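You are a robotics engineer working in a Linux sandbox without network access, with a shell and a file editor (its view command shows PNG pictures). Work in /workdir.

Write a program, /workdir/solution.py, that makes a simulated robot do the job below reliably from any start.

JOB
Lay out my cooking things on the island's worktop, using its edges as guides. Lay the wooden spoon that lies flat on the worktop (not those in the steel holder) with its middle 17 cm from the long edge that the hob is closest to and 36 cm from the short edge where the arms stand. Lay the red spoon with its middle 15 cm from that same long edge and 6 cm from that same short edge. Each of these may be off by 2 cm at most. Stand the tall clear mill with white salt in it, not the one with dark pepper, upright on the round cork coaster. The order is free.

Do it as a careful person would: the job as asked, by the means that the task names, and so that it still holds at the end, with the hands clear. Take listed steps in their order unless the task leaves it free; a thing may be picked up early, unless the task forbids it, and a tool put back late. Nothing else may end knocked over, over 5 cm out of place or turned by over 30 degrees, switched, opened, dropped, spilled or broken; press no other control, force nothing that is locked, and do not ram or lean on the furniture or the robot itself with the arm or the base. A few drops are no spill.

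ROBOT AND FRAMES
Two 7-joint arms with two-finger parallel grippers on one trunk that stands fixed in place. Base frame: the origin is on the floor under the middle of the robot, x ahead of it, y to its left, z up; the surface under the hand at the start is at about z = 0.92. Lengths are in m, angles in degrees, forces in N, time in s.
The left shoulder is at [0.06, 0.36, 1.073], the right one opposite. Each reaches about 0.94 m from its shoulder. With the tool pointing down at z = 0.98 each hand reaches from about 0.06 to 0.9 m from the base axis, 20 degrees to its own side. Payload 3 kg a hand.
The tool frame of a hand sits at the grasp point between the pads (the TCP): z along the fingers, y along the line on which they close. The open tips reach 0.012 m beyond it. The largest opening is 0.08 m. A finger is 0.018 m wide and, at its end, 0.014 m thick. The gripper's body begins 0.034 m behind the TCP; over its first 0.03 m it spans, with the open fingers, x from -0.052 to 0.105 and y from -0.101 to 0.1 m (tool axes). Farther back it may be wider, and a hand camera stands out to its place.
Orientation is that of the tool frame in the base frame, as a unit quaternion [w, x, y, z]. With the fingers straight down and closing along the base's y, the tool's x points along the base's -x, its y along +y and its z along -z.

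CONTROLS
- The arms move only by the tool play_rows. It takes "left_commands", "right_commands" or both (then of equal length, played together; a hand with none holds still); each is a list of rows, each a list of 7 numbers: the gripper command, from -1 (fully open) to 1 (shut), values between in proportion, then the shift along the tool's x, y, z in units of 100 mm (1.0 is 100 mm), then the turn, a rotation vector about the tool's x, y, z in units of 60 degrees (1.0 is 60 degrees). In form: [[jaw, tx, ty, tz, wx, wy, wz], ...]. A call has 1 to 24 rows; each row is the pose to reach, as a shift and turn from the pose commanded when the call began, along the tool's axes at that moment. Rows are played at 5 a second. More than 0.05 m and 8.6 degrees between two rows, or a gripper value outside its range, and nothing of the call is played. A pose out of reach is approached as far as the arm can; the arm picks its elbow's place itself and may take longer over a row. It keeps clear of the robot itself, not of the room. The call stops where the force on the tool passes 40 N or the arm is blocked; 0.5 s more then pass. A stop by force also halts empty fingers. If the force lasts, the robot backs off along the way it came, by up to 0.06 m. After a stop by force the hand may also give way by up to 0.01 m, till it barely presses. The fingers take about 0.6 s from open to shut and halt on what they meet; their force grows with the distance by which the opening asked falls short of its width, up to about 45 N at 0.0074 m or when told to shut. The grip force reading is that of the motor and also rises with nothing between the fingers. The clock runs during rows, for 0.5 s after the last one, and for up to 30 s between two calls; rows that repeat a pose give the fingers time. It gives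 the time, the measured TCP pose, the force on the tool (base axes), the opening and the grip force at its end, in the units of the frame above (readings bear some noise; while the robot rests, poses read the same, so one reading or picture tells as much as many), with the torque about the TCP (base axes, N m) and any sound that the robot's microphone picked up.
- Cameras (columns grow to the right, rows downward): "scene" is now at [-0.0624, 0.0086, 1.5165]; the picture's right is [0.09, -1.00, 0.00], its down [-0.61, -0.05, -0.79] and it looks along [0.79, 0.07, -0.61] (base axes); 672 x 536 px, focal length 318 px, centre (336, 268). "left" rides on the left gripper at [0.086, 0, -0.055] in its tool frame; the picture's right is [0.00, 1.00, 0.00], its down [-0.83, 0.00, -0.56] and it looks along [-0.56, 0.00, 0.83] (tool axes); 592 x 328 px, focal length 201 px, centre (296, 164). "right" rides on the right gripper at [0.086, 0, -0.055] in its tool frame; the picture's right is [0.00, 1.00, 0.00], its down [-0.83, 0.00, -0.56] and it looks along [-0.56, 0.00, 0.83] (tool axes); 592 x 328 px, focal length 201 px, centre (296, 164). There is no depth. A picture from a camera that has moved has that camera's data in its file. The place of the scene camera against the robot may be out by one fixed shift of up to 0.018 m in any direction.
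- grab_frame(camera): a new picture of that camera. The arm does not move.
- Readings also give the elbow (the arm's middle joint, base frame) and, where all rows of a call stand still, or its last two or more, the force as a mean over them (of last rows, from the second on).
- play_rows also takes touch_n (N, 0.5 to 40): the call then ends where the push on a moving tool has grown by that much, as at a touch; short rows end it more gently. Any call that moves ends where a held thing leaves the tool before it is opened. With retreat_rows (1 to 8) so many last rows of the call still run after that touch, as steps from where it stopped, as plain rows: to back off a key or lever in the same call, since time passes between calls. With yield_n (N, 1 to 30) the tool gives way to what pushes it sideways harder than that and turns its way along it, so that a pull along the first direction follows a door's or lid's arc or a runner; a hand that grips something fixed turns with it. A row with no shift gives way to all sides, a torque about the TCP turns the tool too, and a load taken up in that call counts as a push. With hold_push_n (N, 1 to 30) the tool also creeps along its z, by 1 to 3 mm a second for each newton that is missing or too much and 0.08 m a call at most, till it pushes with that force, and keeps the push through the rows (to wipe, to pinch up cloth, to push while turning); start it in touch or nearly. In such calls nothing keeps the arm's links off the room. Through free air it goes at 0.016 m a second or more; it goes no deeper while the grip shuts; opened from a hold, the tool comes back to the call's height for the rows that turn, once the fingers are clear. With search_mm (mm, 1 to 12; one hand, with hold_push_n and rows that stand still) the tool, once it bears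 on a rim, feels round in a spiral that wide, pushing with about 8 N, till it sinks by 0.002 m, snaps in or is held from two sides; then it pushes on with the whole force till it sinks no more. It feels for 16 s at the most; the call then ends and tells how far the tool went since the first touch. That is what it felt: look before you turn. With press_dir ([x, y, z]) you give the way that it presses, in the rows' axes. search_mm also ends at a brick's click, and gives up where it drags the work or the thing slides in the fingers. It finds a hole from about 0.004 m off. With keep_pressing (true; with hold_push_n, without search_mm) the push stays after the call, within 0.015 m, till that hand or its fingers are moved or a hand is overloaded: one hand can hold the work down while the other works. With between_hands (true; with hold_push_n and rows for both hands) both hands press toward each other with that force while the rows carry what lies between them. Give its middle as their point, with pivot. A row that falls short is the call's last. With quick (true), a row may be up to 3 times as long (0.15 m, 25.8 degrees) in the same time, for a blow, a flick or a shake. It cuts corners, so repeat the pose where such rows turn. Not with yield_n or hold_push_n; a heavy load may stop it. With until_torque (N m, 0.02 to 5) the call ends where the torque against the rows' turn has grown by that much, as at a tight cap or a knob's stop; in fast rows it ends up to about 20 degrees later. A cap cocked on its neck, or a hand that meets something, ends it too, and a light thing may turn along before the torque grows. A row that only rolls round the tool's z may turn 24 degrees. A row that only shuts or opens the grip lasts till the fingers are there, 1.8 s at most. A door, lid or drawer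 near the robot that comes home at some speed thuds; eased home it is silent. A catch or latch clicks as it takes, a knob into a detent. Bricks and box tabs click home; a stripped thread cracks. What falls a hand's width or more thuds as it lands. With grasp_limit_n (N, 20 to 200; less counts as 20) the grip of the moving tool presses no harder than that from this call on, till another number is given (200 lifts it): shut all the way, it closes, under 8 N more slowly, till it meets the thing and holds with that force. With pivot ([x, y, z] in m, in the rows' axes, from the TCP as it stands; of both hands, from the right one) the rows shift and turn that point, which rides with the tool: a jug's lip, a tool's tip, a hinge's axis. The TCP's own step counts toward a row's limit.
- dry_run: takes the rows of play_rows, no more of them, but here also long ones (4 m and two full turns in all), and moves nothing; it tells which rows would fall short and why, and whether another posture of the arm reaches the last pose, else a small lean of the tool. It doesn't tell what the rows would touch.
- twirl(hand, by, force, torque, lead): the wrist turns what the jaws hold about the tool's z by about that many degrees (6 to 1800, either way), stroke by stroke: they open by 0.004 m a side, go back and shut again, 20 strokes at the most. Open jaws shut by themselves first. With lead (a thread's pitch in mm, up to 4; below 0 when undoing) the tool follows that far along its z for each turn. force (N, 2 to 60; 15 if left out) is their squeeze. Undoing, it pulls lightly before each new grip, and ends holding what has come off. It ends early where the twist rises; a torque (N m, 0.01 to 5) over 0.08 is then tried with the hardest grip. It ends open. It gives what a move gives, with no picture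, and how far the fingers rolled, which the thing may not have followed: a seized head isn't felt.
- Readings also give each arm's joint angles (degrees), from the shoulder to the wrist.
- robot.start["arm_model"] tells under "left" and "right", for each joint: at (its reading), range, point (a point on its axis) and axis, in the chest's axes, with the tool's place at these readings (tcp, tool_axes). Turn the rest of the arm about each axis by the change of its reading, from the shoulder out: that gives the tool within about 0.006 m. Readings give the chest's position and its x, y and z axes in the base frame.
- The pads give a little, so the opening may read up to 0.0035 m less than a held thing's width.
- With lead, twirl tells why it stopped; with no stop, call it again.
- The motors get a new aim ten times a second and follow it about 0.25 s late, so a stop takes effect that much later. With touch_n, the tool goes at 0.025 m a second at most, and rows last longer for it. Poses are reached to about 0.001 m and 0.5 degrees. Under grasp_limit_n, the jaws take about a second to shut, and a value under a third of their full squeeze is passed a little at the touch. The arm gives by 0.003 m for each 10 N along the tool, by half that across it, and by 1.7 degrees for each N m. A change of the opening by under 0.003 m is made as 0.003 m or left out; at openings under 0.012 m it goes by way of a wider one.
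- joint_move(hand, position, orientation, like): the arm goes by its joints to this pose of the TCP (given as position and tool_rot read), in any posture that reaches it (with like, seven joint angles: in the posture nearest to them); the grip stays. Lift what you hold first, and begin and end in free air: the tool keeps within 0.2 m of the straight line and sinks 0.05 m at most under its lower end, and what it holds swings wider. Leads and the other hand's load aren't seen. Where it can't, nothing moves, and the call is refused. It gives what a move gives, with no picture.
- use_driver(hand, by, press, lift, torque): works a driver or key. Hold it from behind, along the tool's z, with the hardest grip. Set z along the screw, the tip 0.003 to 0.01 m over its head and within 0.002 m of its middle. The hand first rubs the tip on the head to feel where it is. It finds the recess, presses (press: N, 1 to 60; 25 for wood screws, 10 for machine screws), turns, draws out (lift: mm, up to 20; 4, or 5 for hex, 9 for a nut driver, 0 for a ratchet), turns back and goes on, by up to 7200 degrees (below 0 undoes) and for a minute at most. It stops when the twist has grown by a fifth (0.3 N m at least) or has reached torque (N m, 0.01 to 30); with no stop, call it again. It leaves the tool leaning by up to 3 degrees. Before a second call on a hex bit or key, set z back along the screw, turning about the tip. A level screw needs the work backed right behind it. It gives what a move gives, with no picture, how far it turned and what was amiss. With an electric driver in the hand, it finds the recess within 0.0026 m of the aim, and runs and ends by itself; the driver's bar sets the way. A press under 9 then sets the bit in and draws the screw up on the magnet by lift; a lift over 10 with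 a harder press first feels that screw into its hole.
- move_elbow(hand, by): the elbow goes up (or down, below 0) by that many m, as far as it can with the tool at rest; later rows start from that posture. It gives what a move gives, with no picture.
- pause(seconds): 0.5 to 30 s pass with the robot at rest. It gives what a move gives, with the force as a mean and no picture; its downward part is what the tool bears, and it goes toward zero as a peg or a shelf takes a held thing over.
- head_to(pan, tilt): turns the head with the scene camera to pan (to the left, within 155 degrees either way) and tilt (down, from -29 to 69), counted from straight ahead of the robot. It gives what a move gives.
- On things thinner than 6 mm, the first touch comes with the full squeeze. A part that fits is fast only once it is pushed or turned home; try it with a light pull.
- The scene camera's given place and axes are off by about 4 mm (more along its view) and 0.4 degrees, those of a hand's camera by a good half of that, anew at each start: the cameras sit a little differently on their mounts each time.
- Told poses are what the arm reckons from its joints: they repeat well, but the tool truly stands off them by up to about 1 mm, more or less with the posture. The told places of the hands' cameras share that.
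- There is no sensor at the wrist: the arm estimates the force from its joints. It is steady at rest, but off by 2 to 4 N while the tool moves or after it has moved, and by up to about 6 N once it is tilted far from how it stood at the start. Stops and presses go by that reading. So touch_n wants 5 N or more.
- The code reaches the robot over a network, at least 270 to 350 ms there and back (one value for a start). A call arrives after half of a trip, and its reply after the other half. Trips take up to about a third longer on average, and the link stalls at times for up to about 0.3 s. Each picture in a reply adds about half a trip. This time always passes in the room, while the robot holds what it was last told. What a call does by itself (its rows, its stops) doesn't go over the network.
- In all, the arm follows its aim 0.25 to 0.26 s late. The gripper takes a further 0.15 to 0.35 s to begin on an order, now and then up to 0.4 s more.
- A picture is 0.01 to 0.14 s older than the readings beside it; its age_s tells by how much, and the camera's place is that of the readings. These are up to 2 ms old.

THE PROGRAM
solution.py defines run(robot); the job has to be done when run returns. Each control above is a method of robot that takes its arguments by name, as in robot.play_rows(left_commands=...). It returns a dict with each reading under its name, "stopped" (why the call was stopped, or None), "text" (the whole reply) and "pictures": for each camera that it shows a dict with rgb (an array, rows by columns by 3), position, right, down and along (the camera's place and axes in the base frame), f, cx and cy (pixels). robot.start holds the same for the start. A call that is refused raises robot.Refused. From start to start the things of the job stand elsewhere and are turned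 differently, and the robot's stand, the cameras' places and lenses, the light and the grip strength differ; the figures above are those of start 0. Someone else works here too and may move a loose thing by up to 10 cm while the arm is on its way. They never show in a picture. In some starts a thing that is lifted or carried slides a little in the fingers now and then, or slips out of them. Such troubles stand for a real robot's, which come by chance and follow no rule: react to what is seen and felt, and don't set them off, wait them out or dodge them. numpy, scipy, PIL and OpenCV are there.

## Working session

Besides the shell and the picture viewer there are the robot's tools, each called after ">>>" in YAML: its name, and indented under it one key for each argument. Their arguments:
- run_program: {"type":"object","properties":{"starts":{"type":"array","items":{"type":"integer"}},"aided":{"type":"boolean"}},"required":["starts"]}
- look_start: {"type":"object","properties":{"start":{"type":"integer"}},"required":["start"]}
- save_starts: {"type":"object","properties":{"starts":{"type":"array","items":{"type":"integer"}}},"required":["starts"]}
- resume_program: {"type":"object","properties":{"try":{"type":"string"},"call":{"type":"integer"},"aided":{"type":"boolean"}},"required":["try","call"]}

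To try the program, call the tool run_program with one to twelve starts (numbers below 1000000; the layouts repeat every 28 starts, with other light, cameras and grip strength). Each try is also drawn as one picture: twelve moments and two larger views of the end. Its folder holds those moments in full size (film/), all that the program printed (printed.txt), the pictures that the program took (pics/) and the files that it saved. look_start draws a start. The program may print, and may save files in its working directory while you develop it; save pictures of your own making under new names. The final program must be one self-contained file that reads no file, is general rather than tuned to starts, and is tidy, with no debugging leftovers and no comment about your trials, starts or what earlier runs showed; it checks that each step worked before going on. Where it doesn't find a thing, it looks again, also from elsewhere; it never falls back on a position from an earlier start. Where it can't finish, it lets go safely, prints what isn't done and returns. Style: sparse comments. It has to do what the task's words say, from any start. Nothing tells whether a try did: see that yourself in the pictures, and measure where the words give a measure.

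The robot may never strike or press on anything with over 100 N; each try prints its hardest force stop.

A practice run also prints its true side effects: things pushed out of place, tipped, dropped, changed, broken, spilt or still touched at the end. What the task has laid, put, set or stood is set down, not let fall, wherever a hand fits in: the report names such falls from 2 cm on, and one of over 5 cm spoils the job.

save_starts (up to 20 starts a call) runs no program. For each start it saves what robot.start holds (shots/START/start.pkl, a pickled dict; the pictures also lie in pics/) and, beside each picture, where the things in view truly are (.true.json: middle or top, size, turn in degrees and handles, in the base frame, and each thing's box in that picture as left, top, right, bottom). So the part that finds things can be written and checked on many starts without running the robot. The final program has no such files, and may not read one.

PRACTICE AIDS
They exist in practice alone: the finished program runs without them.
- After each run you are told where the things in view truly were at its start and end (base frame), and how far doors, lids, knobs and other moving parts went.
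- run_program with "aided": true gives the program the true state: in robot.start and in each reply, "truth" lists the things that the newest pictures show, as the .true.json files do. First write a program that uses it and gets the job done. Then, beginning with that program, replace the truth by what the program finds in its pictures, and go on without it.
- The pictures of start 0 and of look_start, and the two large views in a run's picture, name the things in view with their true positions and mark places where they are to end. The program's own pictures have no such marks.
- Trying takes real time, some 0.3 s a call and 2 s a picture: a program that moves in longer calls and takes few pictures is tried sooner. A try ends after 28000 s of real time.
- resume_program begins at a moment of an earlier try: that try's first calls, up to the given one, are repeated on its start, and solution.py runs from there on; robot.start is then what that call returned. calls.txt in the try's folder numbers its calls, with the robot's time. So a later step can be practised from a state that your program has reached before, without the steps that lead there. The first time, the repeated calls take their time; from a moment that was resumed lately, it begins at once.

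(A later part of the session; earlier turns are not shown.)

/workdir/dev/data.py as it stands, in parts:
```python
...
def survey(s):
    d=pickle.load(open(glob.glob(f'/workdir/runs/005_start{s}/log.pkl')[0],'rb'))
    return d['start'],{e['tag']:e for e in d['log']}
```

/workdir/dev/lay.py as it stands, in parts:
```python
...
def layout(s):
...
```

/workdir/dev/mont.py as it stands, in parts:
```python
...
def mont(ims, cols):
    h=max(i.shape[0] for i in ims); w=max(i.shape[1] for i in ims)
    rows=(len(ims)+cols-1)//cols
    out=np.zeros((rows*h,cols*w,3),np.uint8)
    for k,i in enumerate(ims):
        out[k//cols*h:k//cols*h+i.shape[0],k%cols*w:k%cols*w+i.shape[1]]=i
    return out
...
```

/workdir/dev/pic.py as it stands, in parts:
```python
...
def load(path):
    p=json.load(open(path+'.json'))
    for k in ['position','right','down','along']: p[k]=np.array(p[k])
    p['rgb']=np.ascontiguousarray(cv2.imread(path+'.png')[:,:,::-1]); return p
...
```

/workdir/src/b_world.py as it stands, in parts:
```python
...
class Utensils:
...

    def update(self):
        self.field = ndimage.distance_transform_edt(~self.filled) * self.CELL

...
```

```bash
cd /workdir; for f in dev/survey_job.py dev/lib.py dev/data.py dev/lay.py dev/p1.py dev/fake.py dev/truegeo.py dev/mont.py; do echo "### $f"; cat $f; done
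```

```text
### dev/survey_job.py

import pickle
class View:
    def __init__(s,p,c,rig): s.p=p
def run(robot, fake=None):
    np.set_printoptions(precision=3,suppress=True,linewidth=200)
    world=World(); rig=Rig(robot,world); log=[]
    def snap(cam,tag):
        if fake is not None: return
        o=rig.call('grab_frame',camera=cam)
        log.append(dict(tag=tag,cam=cam,pic=o['pictures'][cam],truth=o.get('truth'),now={k:v for k,v in rig.now.items() if k not in('pictures','truth','text')}))
        return o
    down=frame(-UP,np.array([-1.,0,0]))
    L,R=rig.left,rig.right
    def both(pl,pr):
        n=int(max(np.linalg.norm(pl-L.pose[0]),np.linalg.norm(pr-R.pose[0]))/0.04)+1
        o=rig.call('play_rows',left_commands=L.rows(blend(L.pose,(pl,down),n)),right_commands=R.rows(blend(R.pose,(pr,down),n)))
        if o['stopped']: print('STOP',o['stopped'])
    both(np.array([0.36,0.42,1.2]),np.array([0.36,R.pose[0][1],1.2]))
    both(np.array([0.32,0.62,1.2]),np.array([0.30,-0.66,1.18]))
    rig.call('head_to',pan=-5,tilt=36)
    o=snap('scene','scene')
    if fake is None:
        T={t['name']:np.array(t.get('centre',t.get('top'))) for t in o['truth']}
        T.update({t['name']:np.array(t.get('centre',t.get('top'))) for t in robot.start['truth'] if t['name'] not in T})
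        T['wooden spoon flat']=[np.array(t['centre']) for t in o['truth'] if t['name']=='wooden spoon' and t['centre'][2]<0.97][0]
    else: T=fake
    H=T['utensil holder'][:2]
    world.holder=H; world.utensils=Utensils(H); world.mill=T['salt mill'][:2] if 'salt mill' in T else None
    world.hob=(H+[0.03,0.075],H+[1.0,0.55])
    corner=H+[-0.415,0.645]
    for tag,eye,aim in [('r1',H+[-0.13,-0.42],H+[0.12,0])]:
        try:
            R.go(camera_pose(at_height(eye,1.36),at_height(aim,1.07),UP))
        except Trouble as e: print(tag,e); continue
        print(tag,rig.now.get('t'),np.degrees(R.q).round(),R.pose[0])
        snap('right',tag)
    snap('scene','scene2')
    sp=T['wooden spoon flat'][:2] if fake is None else T['wooden spoon'][:2]
    for tag,pose in [('l1',[camera_pose(at_height(H+[-0.02,0.42],1.36),at_height(H+[0.08,0],1.07),UP)]),
                     ('top',[camera_pose(at_height(corner+[0.12+d,-0.32],1.38),at_height(corner+[0.14,-0.32],TOP),[1,0,0]) for d in (0,0.04,0.08)]),
                     ('close',[camera_pose(at_height(sp+[0,d],1.2),at_height(sp,TOP),[0,1,0]) for d in (0,0.08,0.16)])]:
        try: L.go(*pose)
        except Trouble as e: print(tag,e); continue
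        print(tag,rig.now.get('t'),np.degrees(L.q).round(),L.pose[0])
        snap('left',tag)
    if fake is None: pickle.dump(dict(log=log,start={k:v for k,v in robot.start.items()}),open('log.pkl','wb'))
    return rig
### dev/lib.py
import sys,time,pickle,glob; sys.path.insert(0,'/workdir/dev')
exec(''.join(open('/workdir/src/'+n+'.py').read() for n in ['a_base','b_world','c_see','d_hand']))
from data import *; from lay import layout; from mont import mont
np.set_printoptions(precision=3,suppress=True,linewidth=200)
class Rb:
    def __init__(s,st): s.start=st
def mkview(rig,e):
    rig.now=e['now']; return View(e['pic'],e['cam'],rig)
### dev/data.py
import pickle,glob,numpy as np
def survey(s):
    d=pickle.load(open(glob.glob(f'/workdir/runs/005_start{s}/log.pkl')[0],'rb'))
    return d['start'],{e['tag']:e for e in d['log']}
### dev/lay.py
import json,pickle,numpy as np
def layout(s):
    th={}; ut=[]
    for c in ['scene','left','right']:
        for t in json.load(open(f'/workdir/shots/{s}/pics/000_{c}.true.json'))['things']:
            if (t['name']=='wooden spoon' and t['centre'][2]>0.97) or t['name']=='silicone spatula':
                continue
            th[t['name']]=np.array(t.get('centre',t.get('top')))
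    isl=th['island far end']
    sh=np.round((isl[:2]-[0.5,0.03])/0.05)*0.05
    th['shift']=sh
    th['utensil holder']=np.array([0.715+sh[0],-0.245+sh[1],1.02])
    return th
def start(s): return pickle.load(open(f'/workdir/shots/{s}/start.pkl','rb'))
if __name__=='__main__':
    S=np.array([0.06,-0.36])
    for s in range(28):
        t=layout(s); m=t['salt mill'][:2]; h=t['utensil holder'][:2]
        d=np.linalg.norm(m-S); u=(m-S)/d
        lat=u[0]*(h-S)[1]-u[1]*(h-S)[0]
        print(s,t['shift'],'mill',m,'d %.3f'%d,'holder left of line by %.3f'%lat,'mill-holder',np.round(m-h,3),'coaster',t['cork coaster'][:2], 'R',np.round(t['silicone spoon'][:2]-t['shift'],2),'W',np.round(t['wooden spoon'][:2]-t['shift'],2))
    P=np.array([[start(s)['left_position'],start(s)['right_position']] for s in range(40)])
    print(P.min(0),P.max(0))
    print([ (start(s)['pictures']['scene']['f'],start(s)['pictures']['left']['f']) for s in range(0,40,4)])
    print([ start(s)['chest position'] for s in range(0,40,8)])
### dev/p1.py
exec(open('/workdir/dev/lib.py').read())
from truegeo import *
mm=lambda v: None if v is None else (np.asarray(v)*1000).round().astype(int).tolist()
ims=[]
for s in range(112,124):
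    st,L=survey(s); T=layout(s%28); sh=T['shift']; w=World(); rig=Rig(Rb(st),w)
    t0=time.time()
    V={k:mkview(rig,e) for k,e in L.items()}
    h0,s0=find_post([V['scene']],holder_score,(0.45,-0.7),(1.1,0.3))
    h,s1=find_post([V['r1'],V['l1'],V['top']],holder_score,h0-0.07,h0+0.07)
    d=at_height(h-h0,0); los=unit(at_height(h,1.12)-V['scene'].eye); d-=los*(los@d)
    V['scene2'].eye+=d; V['scene'].eye+=d; hob=find_hob(V['scene']); w.hob=hob
    w.holder=h; w.utensils=Utensils(h)
    for v in V.values(): v.hide_post(h,HOLDER_R+0.004,0,HOLDER_H)
    m,s2=find_post([V['scene2'],V['r1'],V['l1']],salt_score,(0.45,-0.75),(1.3,0.1))
    n0=w.utensils.filled.sum()
    for k,tol in [('scene',0.012),('r1',0.008),('l1',0.008)]:
        V[k].hide_post(m,MILL_R+0.01,0,MILL_H); carve(w.utensils,V[k],tol)
    U=utensil_spheres(sh); U=U[U[:,2]>1.125]
    print(s,'hob',mm(hob[0]-sh),'holder',mm(h0-T['utensil holder'][:2]),s0.round(2),mm(h-T['utensil holder'][:2]),s1.round(2),'mill',mm(m-T['salt mill'][:2]),s2.round(2),n0,w.utensils.filled.sum(),'true ut out',mm(w.utensils.distance(U[:,:3]).max()),'%.1fs'%(time.time()-t0))
    F=w.utensils.filled; z=w.utensils.cells[0,0,:,2]
    im=np.zeros(F.shape[:2]+(3,),np.uint8)
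    for c,(a,b) in enumerate([(1.12,1.19),(1.19,1.26),(1.26,1.4)]): im[...,c]=255*F[:,:,(z>a)&(z<=b)].any(-1)
    im=cv2.resize(im[::-1,::-1][10:-10,10:-10],None,fx=6,fy=6,interpolation=cv2.INTER_NEAREST); cv2.circle(im,(135,135),int(0.052/0.008*6),(0,255,255),1)
    for u in U: cv2.circle(im,(int(135-(u[1]-h[1])/0.008*6),int(135-(u[0]-h[0])/0.008*6)),int(u[3]/0.008*6),(128,128,128),1)
    ims.append(im)
cv2.imwrite('view/a.png',mont(ims,6))
### dev/fake.py
"""Kinematic stand-in for the robot, to check plans offline."""
import numpy as np, copy
class Fake:
    class Refused(Exception): pass
    def __init__(s,st,g):
        s.start=st; s.g=g; s.m={h:g['ArmModel'](st,h) for h in('left','right')}; s.q={h:s.m[h].q0.copy() for h in s.m}; s.trace=[]; s.n=0; s.jaw={'left':-1,'right':-1}
    def state(s):
        o={'stopped':None,'text':''}; s.n+=1
        for h in s.m:
            p,R=s.m[h].pose(s.q[h]); x,y,z,w=s.g['Rotation'].from_matrix(R).as_quat()
            o[h+'_position']=p.tolist(); o[h+'_tool_rot']=[w,x,y,z]; o[h+'_joint angles']=np.degrees(s.q[h]).tolist(); o[h+'_grip_width']=0.04*(1-s.jaw[h])
        return o
    def joint_move(s,hand,position,orientation,like):
        q=np.radians(like)
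        for x in s.g['between'](s.q[hand],q,30): s.trace.append((hand,x))
        s.q[hand]=q; return s.state()
    def play_rows(s,**k):
        for h in s.m:
            rows=k.get(h+'_commands')
            if not rows: continue
            p0,R0=s.m[h].pose(s.q[h]); last=np.zeros(7)
            for r in rows:
                r=np.array(r); assert np.linalg.norm(r[1:4]-last[1:4])<0.5; last=r
                s.q[h],miss=s.m[h].solve(s.q[h],p0+R0@r[1:4]*0.1,R0@s.g['Rotation'].from_rotvec(r[4:]*np.radians(60)).as_matrix(),6)
                s.trace.append((h,s.q[h])); s.jaw[h]=r[0]
                if miss>0.003: print('   miss',h,miss)
        return s.state()
    def head_to(s,**k): return s.state()
### dev/truegeo.py
import numpy as np
def utensil_spheres(sh):
    out=[]
    for c,t,r in [((0.675,-0.258,1.117),(0.663,-0.266,1.308),0.024),((0.695,-0.216,1.104),(0.649,-0.155,1.282),0.028),((0.692,-0.235,1.08),(0.657,-0.195,1.236),0.017),((0.719,-0.213,1.077),(0.70,-0.176,1.226),0.018)]:
        c=np.array(c);t=np.array(t);L=np.linalg.norm(t-c);u=(t-c)/L
        for s in np.arange(0,L-0.06,0.012): out.append([*(c+u*s),0.008])
        for s in np.linspace(L-0.075+r,L-r,3): out.append([*(c+u*s),r])
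    out=np.array(out); out[:,:2]+=sh; return out
### dev/mont.py
import sys, cv2, numpy as np, pickle
def mont(ims, cols):
    h=max(i.shape[0] for i in ims); w=max(i.shape[1] for i in ims)
    rows=(len(ims)+cols-1)//cols
    out=np.zeros((rows*h,cols*w,3),np.uint8)
    for k,i in enumerate(ims):
        out[k//cols*h:k//cols*h+i.shape[0],k%cols*w:k%cols*w+i.shape[1]]=i
    return out
if __name__=='__main__':
    for g in range(0,28,6):
        ims=[]
        for s in range(g,g+6):
            d=pickle.load(open(f'shots/{s}/start.pkl','rb'))
            im=d['pictures']['scene']['rgb'][:,:,::-1].copy()
            cv2.putText(im,str(s),(5,25),0,0.9,(0,255,255),2)
            ims.append(im)
        cv2.imwrite(f'view/m{g}.png',mont(ims,3))
```

View /workdir/start0/pics/000_scene.png

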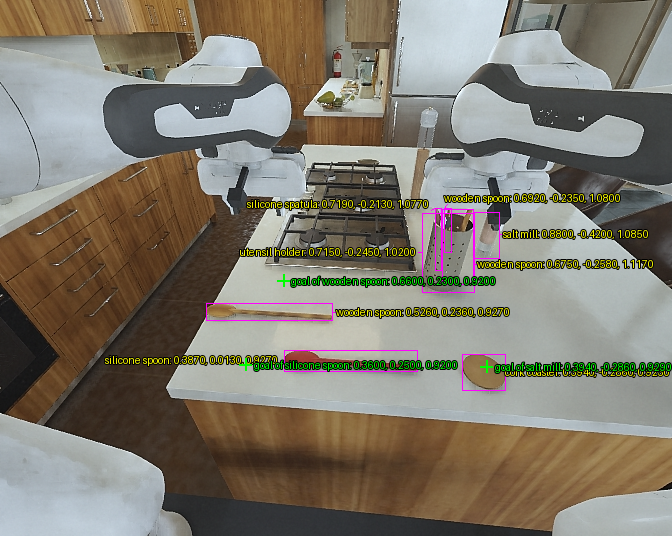

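```bash
cd /workdir; cat > dev/show.py <<'E'
exec(open('/workdir/dev/lib.py').read())
ims=[]
for s in (117,123):
    st,L=survey(s)
    for k in ('r1','l1','top'):
        ims.append(L[k]['pic']['rgb'][:,:,::-1].copy())
cv2.imwrite('view/a.png',mont(ims,3))
E
python3 dev/show.py
```

```text
(no output)
```

View /workdir/view/a.png

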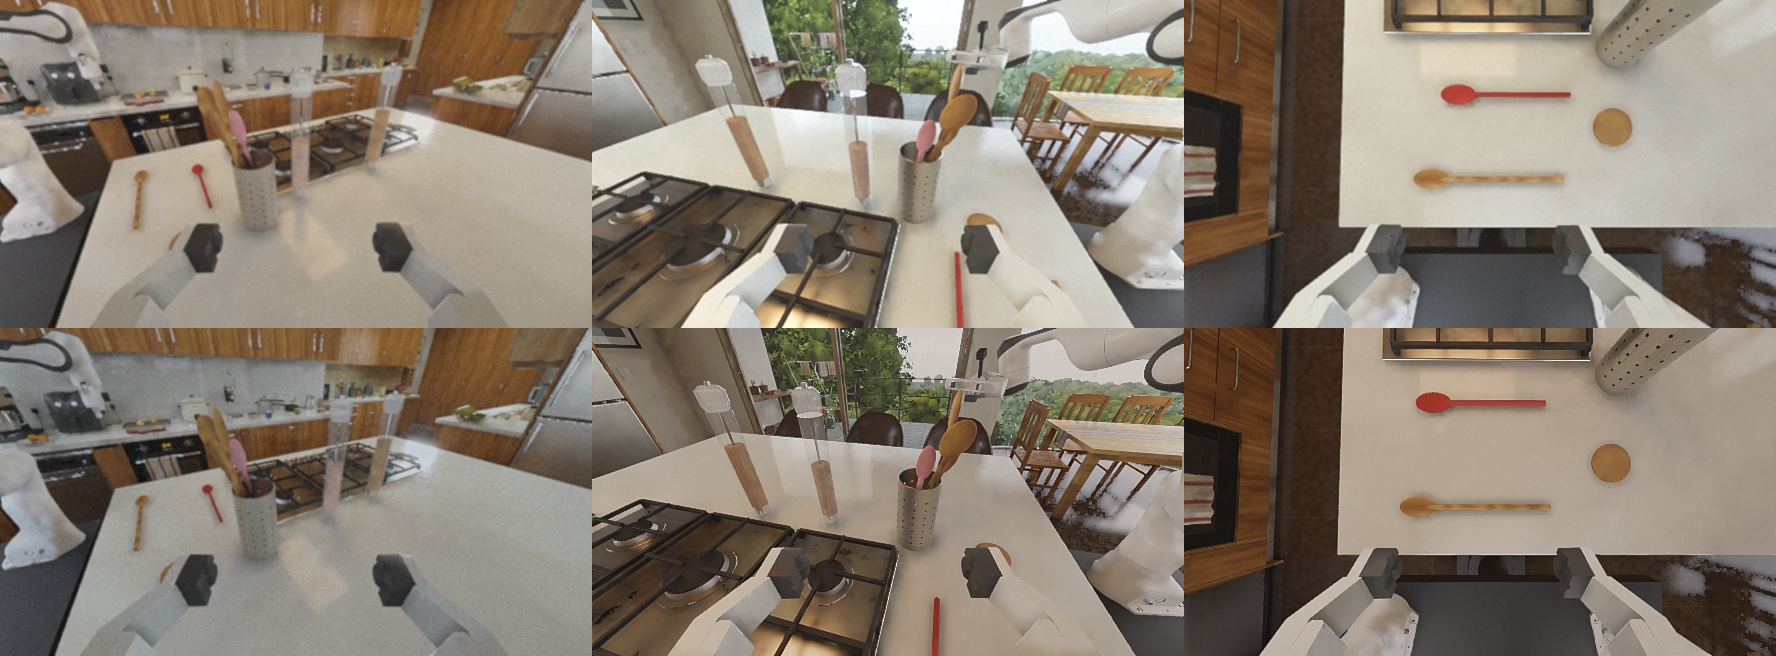

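```bash
cd /workdir; python3 - <<'E'
s=open('src/b_world.py').read()
s=s.replace('''    def update(self):
        self.field''','''    def keep_rods(self):
        """Drop all that is not near a straight rod from the holder's mouth."""
        index = np.argwhere(self.filled)
        mouth = index[index[:, 2] == index[:, 2].min()][::3] if len(index) else index
        rods = np.zeros_like(self.filled)
        for start in mouth:
            along = np.round(start + np.linspace(0, 1, 14)[:, None, None] * (index - start)).astype(int)
            rods[tuple(index[self.filled[tuple(along.T)].all(1)].T)] = True
        self.filled &= ndimage.distance_transform_edt(~rods) * self.CELL < 0.025
        self.update()

    def update(self):
        self.field''')
open('src/b_world.py','w').write(s)
s=open('dev/p1.py').read()
s=s.replace("    U=utensil_spheres","    w.utensils.keep_rods()\n    U=utensil_spheres")
open('dev/p1.py','w').write(s)
E
python3 dev/p1.py
```

```text
112 hob [755, -170] holder [-4, 11] [0.89] [-1, 0] [0.81 0.8  0.22] mill [-1, 3] [0.85 0.9  0.7 ] 16221 2958 true ut out 0 1.1s
113 hob [765, -180] holder [-20, 3] [0.84] [0, -1] [0.83 0.82 0.29] mill [-2, 2] [0.5  0.93 0.71] 16221 3274 true ut out 0 1.0s
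114 hob [760, -165] holder [-7, 21] [0.79] [1, 2] [0.83 0.72 0.23] mill [2, 4] [0.77 0.9  0.64] 16220 3294 true ut out 0 1.0s
115 hob [755, -180] holder [-22, 4] [0.76] [-2, -1] [0.89 0.82 0.24] mill [-2, 1] [0.4  0.88 0.81] 16220 3049 true ut out 0 1.0s
116 hob [760, -175] holder [3, 13] [0.87] [-1, -1] [0.87 0.79 0.18] mill [1, -1] [0.81 0.94 0.69] 16220 3116 true ut out 0 1.6s
117 hob [765, -180] holder [9, -9] [0.84] [1, -3] [0.83 0.78 0.23] mill [1, -1] [0.5  0.7  0.86] 16220 2971 true ut out 0 1.0s
118 hob [765, -175] holder [-3, 6] [0.8] [2, -2] [0.92 0.46 0.21] mill [1, -1] [0.87 0.97 0.55] 16220 3326 true ut out 0 1.1s
119 hob [760, -175] holder [-11, -6] [0.84] [1, 1] [0.82 0.82 0.24] mill [2, 1] [0.83 0.78 0.76] 16221 3127 true ut out 0 1.2s
120 hob [760, -165] holder [2, 6] [0.84] [2, 1] [0.85 0.7  0.23] mill [2, 2] [0.41 0.81 0.76] 16220 3136 true ut out 0 1.2s
121 hob [765, -170] holder [-11, 13] [0.83] [1, 2] [0.85 0.66 0.25] mill [0, 4] [0.52 0.96 0.81] 16221 3121 true ut out 0 1.1s
122 hob [760, -180] holder [-30, 5] [0.81] [-1, -4] [0.47 0.83 0.18] mill [1, -3] [ 0.87  0.85 -0.04] 16220 3049 true ut out 0 1.4s
123 hob [760, -180] holder [-13, 4] [0.8] [1, -2] [0.86 0.85 0.2 ] mill [0, 0] [0.42 0.81 0.7 ] 16220 3286 true ut out 0 1.1s
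```

View /workdir/view/a.png

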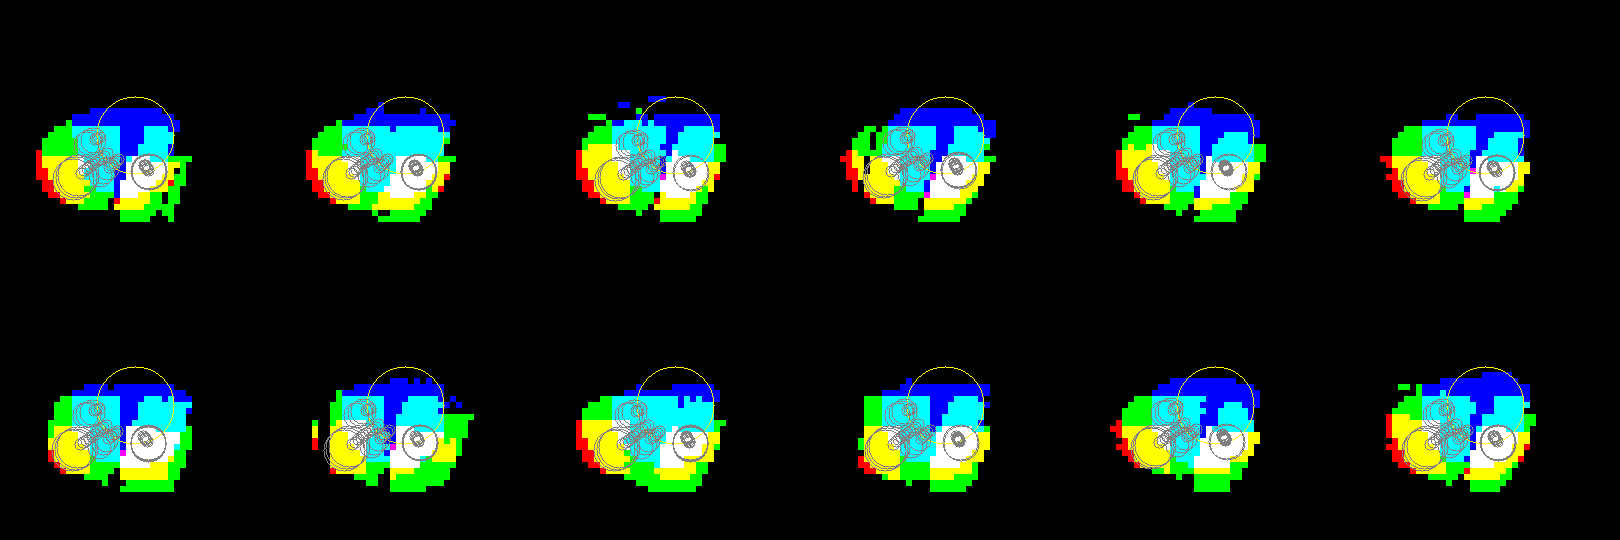

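```bash
cd /workdir; python3 - <<'E'
import sys; sys.path.insert(0,'dev')
from lay import *
np.set_printoptions(precision=3,suppress=True,linewidth=200)
for s in range(28):
    t=layout(s); sh=t['shift']
    print(s,sh,'W',t['wooden spoon'][:2]-sh,'R',t['silicone spoon'][:2]-sh,'C',t['cork coaster'][:2]-sh,'M',t['salt mill'][:2]-sh, t['wooden spoon'][2],t['silicone spoon'][2])
print(json.dumps([t for t in json.load(open('shots/0/pics/000_scene.true.json'))['things'] if t['name'] in('wooden spoon','silicone spoon','salt mill','cork coaster')]))
E
```

```text
0 [0. 0.] W [0.526 0.236] R [0.387 0.013] C [ 0.394 -0.286] M [ 0.88 -0.42] 0.927 0.927
1 [0. 0.] W [ 0.338 -0.069] R [0.446 0.08 ] C [ 0.5   -0.243] M [ 0.968 -0.342] 0.927 0.927
2 [0. 0.] W [0.527 0.105] R [0.688 0.042] C [ 0.348 -0.087] M [ 0.823 -0.432] 0.927 0.927
3 [ 0.   -0.05] W [0.606 0.204] R [0.537 0.145] C [ 0.486 -0.223] M [ 0.902 -0.369] 0.927 0.927
4 [0. 0.] W [0.587 0.264] R [0.398 0.106] C [ 0.345 -0.192] M [ 0.837 -0.43 ] 0.927 0.927
5 [0. 0.] W [0.405 0.06 ] R [0.599 0.02 ] C [ 0.525 -0.228] M [ 0.865 -0.225] 0.927 0.927
6 [0.   0.05] W [0.351 0.127] R [0.559 0.153] C [ 0.44  -0.306] M [ 0.953 -0.389] 0.927 0.927
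7 [0.  0.1] W [ 0.511 -0.066] R [0.647 0.032] C [ 0.375 -0.295] M [ 0.998 -0.413] 0.927 0.927
8 [0.05 0.  ] W [ 0.54  -0.011] R [ 0.319 -0.044] C [ 0.448 -0.278] M [ 0.885 -0.29 ] 0.927 0.927
9 [0.05 0.05] W [0.633 0.16 ] R [0.485 0.003] C [ 0.499 -0.293] M [ 0.866 -0.282] 0.927 0.927
10 [0. 0.] W [0.324 0.189] R [ 0.406 -0.048] C [ 0.43  -0.278] M [ 0.709 -0.357] 0.927 0.927
11 [0. 0.] W [0.404 0.088] R [0.643 0.076] C [ 0.505 -0.224] M [ 0.972 -0.242] 0.927 0.927
12 [0.05 0.  ] W [0.38 0.13] R [0.629 0.049] C [ 0.43  -0.285] M [ 0.877 -0.216] 0.927 0.927
13 [0.05 0.05] W [0.596 0.068] R [0.366 0.171] C [ 0.334 -0.309] M [ 0.707 -0.363] 0.927 0.927
14 [0.05 0.  ] W [0.345 0.191] R [0.561 0.029] C [ 0.416 -0.298] M [ 0.801 -0.372] 0.927 0.927
15 [0. 0.] W [0.359 0.159] R [0.434 0.082] C [ 0.49  -0.192] M [ 0.865 -0.337] 0.927 0.927
16 [0.05 0.05] W [0.351 0.066] R [0.441 0.149] C [ 0.364 -0.19 ] M [ 0.846 -0.37 ] 0.927 0.927
17 [0.1 0. ] W [ 0.527 -0.033] R [0.62  0.034] C [ 0.417 -0.089] M [ 0.808 -0.35 ] 0.927 0.927
18 [0. 0.] W [0.332 0.148] R [ 0.442 -0.009] C [ 0.355 -0.212] M [ 0.953 -0.348] 0.927 0.927
19 [0.   0.05] W [0.334 0.23 ] R [ 0.326 -0.106] C [ 0.432 -0.299] M [ 0.9   -0.221] 0.927 0.927
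20 [0.   0.05] W [ 0.579 -0.029] R [0.653 0.046] C [ 0.358 -0.276] M [ 0.816 -0.434] 0.927 0.927
21 [0. 0.] W [0.595 0.241] R [0.395 0.167] C [ 0.435 -0.297] M [ 0.876 -0.41 ] 0.927 0.927
22 [ 0.   -0.05] W [ 0.327 -0.023] R [0.46  0.205] C [ 0.496 -0.308] M [ 0.873 -0.421] 0.927 0.927
23 [0. 0.] W [ 0.535 -0.06 ] R [ 0.469 -0.032] C [ 0.374 -0.043] M [ 0.999 -0.373] 0.927 0.927
24 [ 0.   -0.05] W [0.435 0.055] R [0.351 0.072] C [ 0.458 -0.3  ] M [ 0.853 -0.348] 0.927 0.927
25 [0.05 0.  ] W [0.559 0.08 ] R [0.337 0.046] C [ 0.334 -0.237] M [ 0.86  -0.357] 0.927 0.927
26 [0. 0.] W [0.4   0.136] R [ 0.532 -0.045] C [ 0.52  -0.273] M [ 0.836 -0.414] 0.927 0.927
27 [0. 0.] W [0.394 0.115] R [0.531 0.1  ] C [ 0.45  -0.295] M [ 0.93  -0.451] 0.927 0.927
[{"name": "wooden spoon", "centre": [0.526, 0.236, 0.927], "size": [0.34, 0.048, 0.014], "yaw": 90.0, "tilt": 6, "foot_top_z": [0.917, 0.937], "box": [206, 303, 332, 320]}, {"name": "silicone spoon", "centre": [0.387, 0.013, 0.927], "size": [0.3, 0.048, 0.014], "yaw": 90.0, "tilt": 6, "foot_top_z": [0.917, 0.937], "box": [284, 350, 417, 371]}, {"name": "salt mill", "centre": [0.88, -0.42, 1.085], "size": [0.054, 0.055, 0.33], "yaw": 158.0, "tilt": 0, "foot_top_z": [0.92, 1.25], "box": [474, 212, 499, 258]}, {"name": "cork coaster", "centre": [0.394, -0.286, 0.923], "size": [0.09, 0.09, 0.006], "yaw": -91.0, "tilt": 0, "foot_top_z": [0.92, 0.926], "box": [462, 354, 505, 390]}, {"name": "wooden spoon", "centre": [0.675, -0.258, 1.117], "size": [0.386, 0.048, 0.014], "yaw": -153.0, "tilt": 84, "foot_top_z": [0.924, 1.311], "box": [442, 209, 473, 284]}, {"name": "wooden spoon", "centre": [0.695, -0.216, 1.104], "size": [0.386, 0.056, 0.014], "yaw": 129.0, "tilt": 69, "foot_top_z": [0.92, 1.288]}, {"name": "wooden spoon", "centre":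 [0.692, -0.235, 1.08], "size": [0.33, 0.034, 0.014], "yaw": 131.0, "tilt": 109, "foot_top_z": [0.922, 1.239], "box": [444, 208, 451, 252]}]
```

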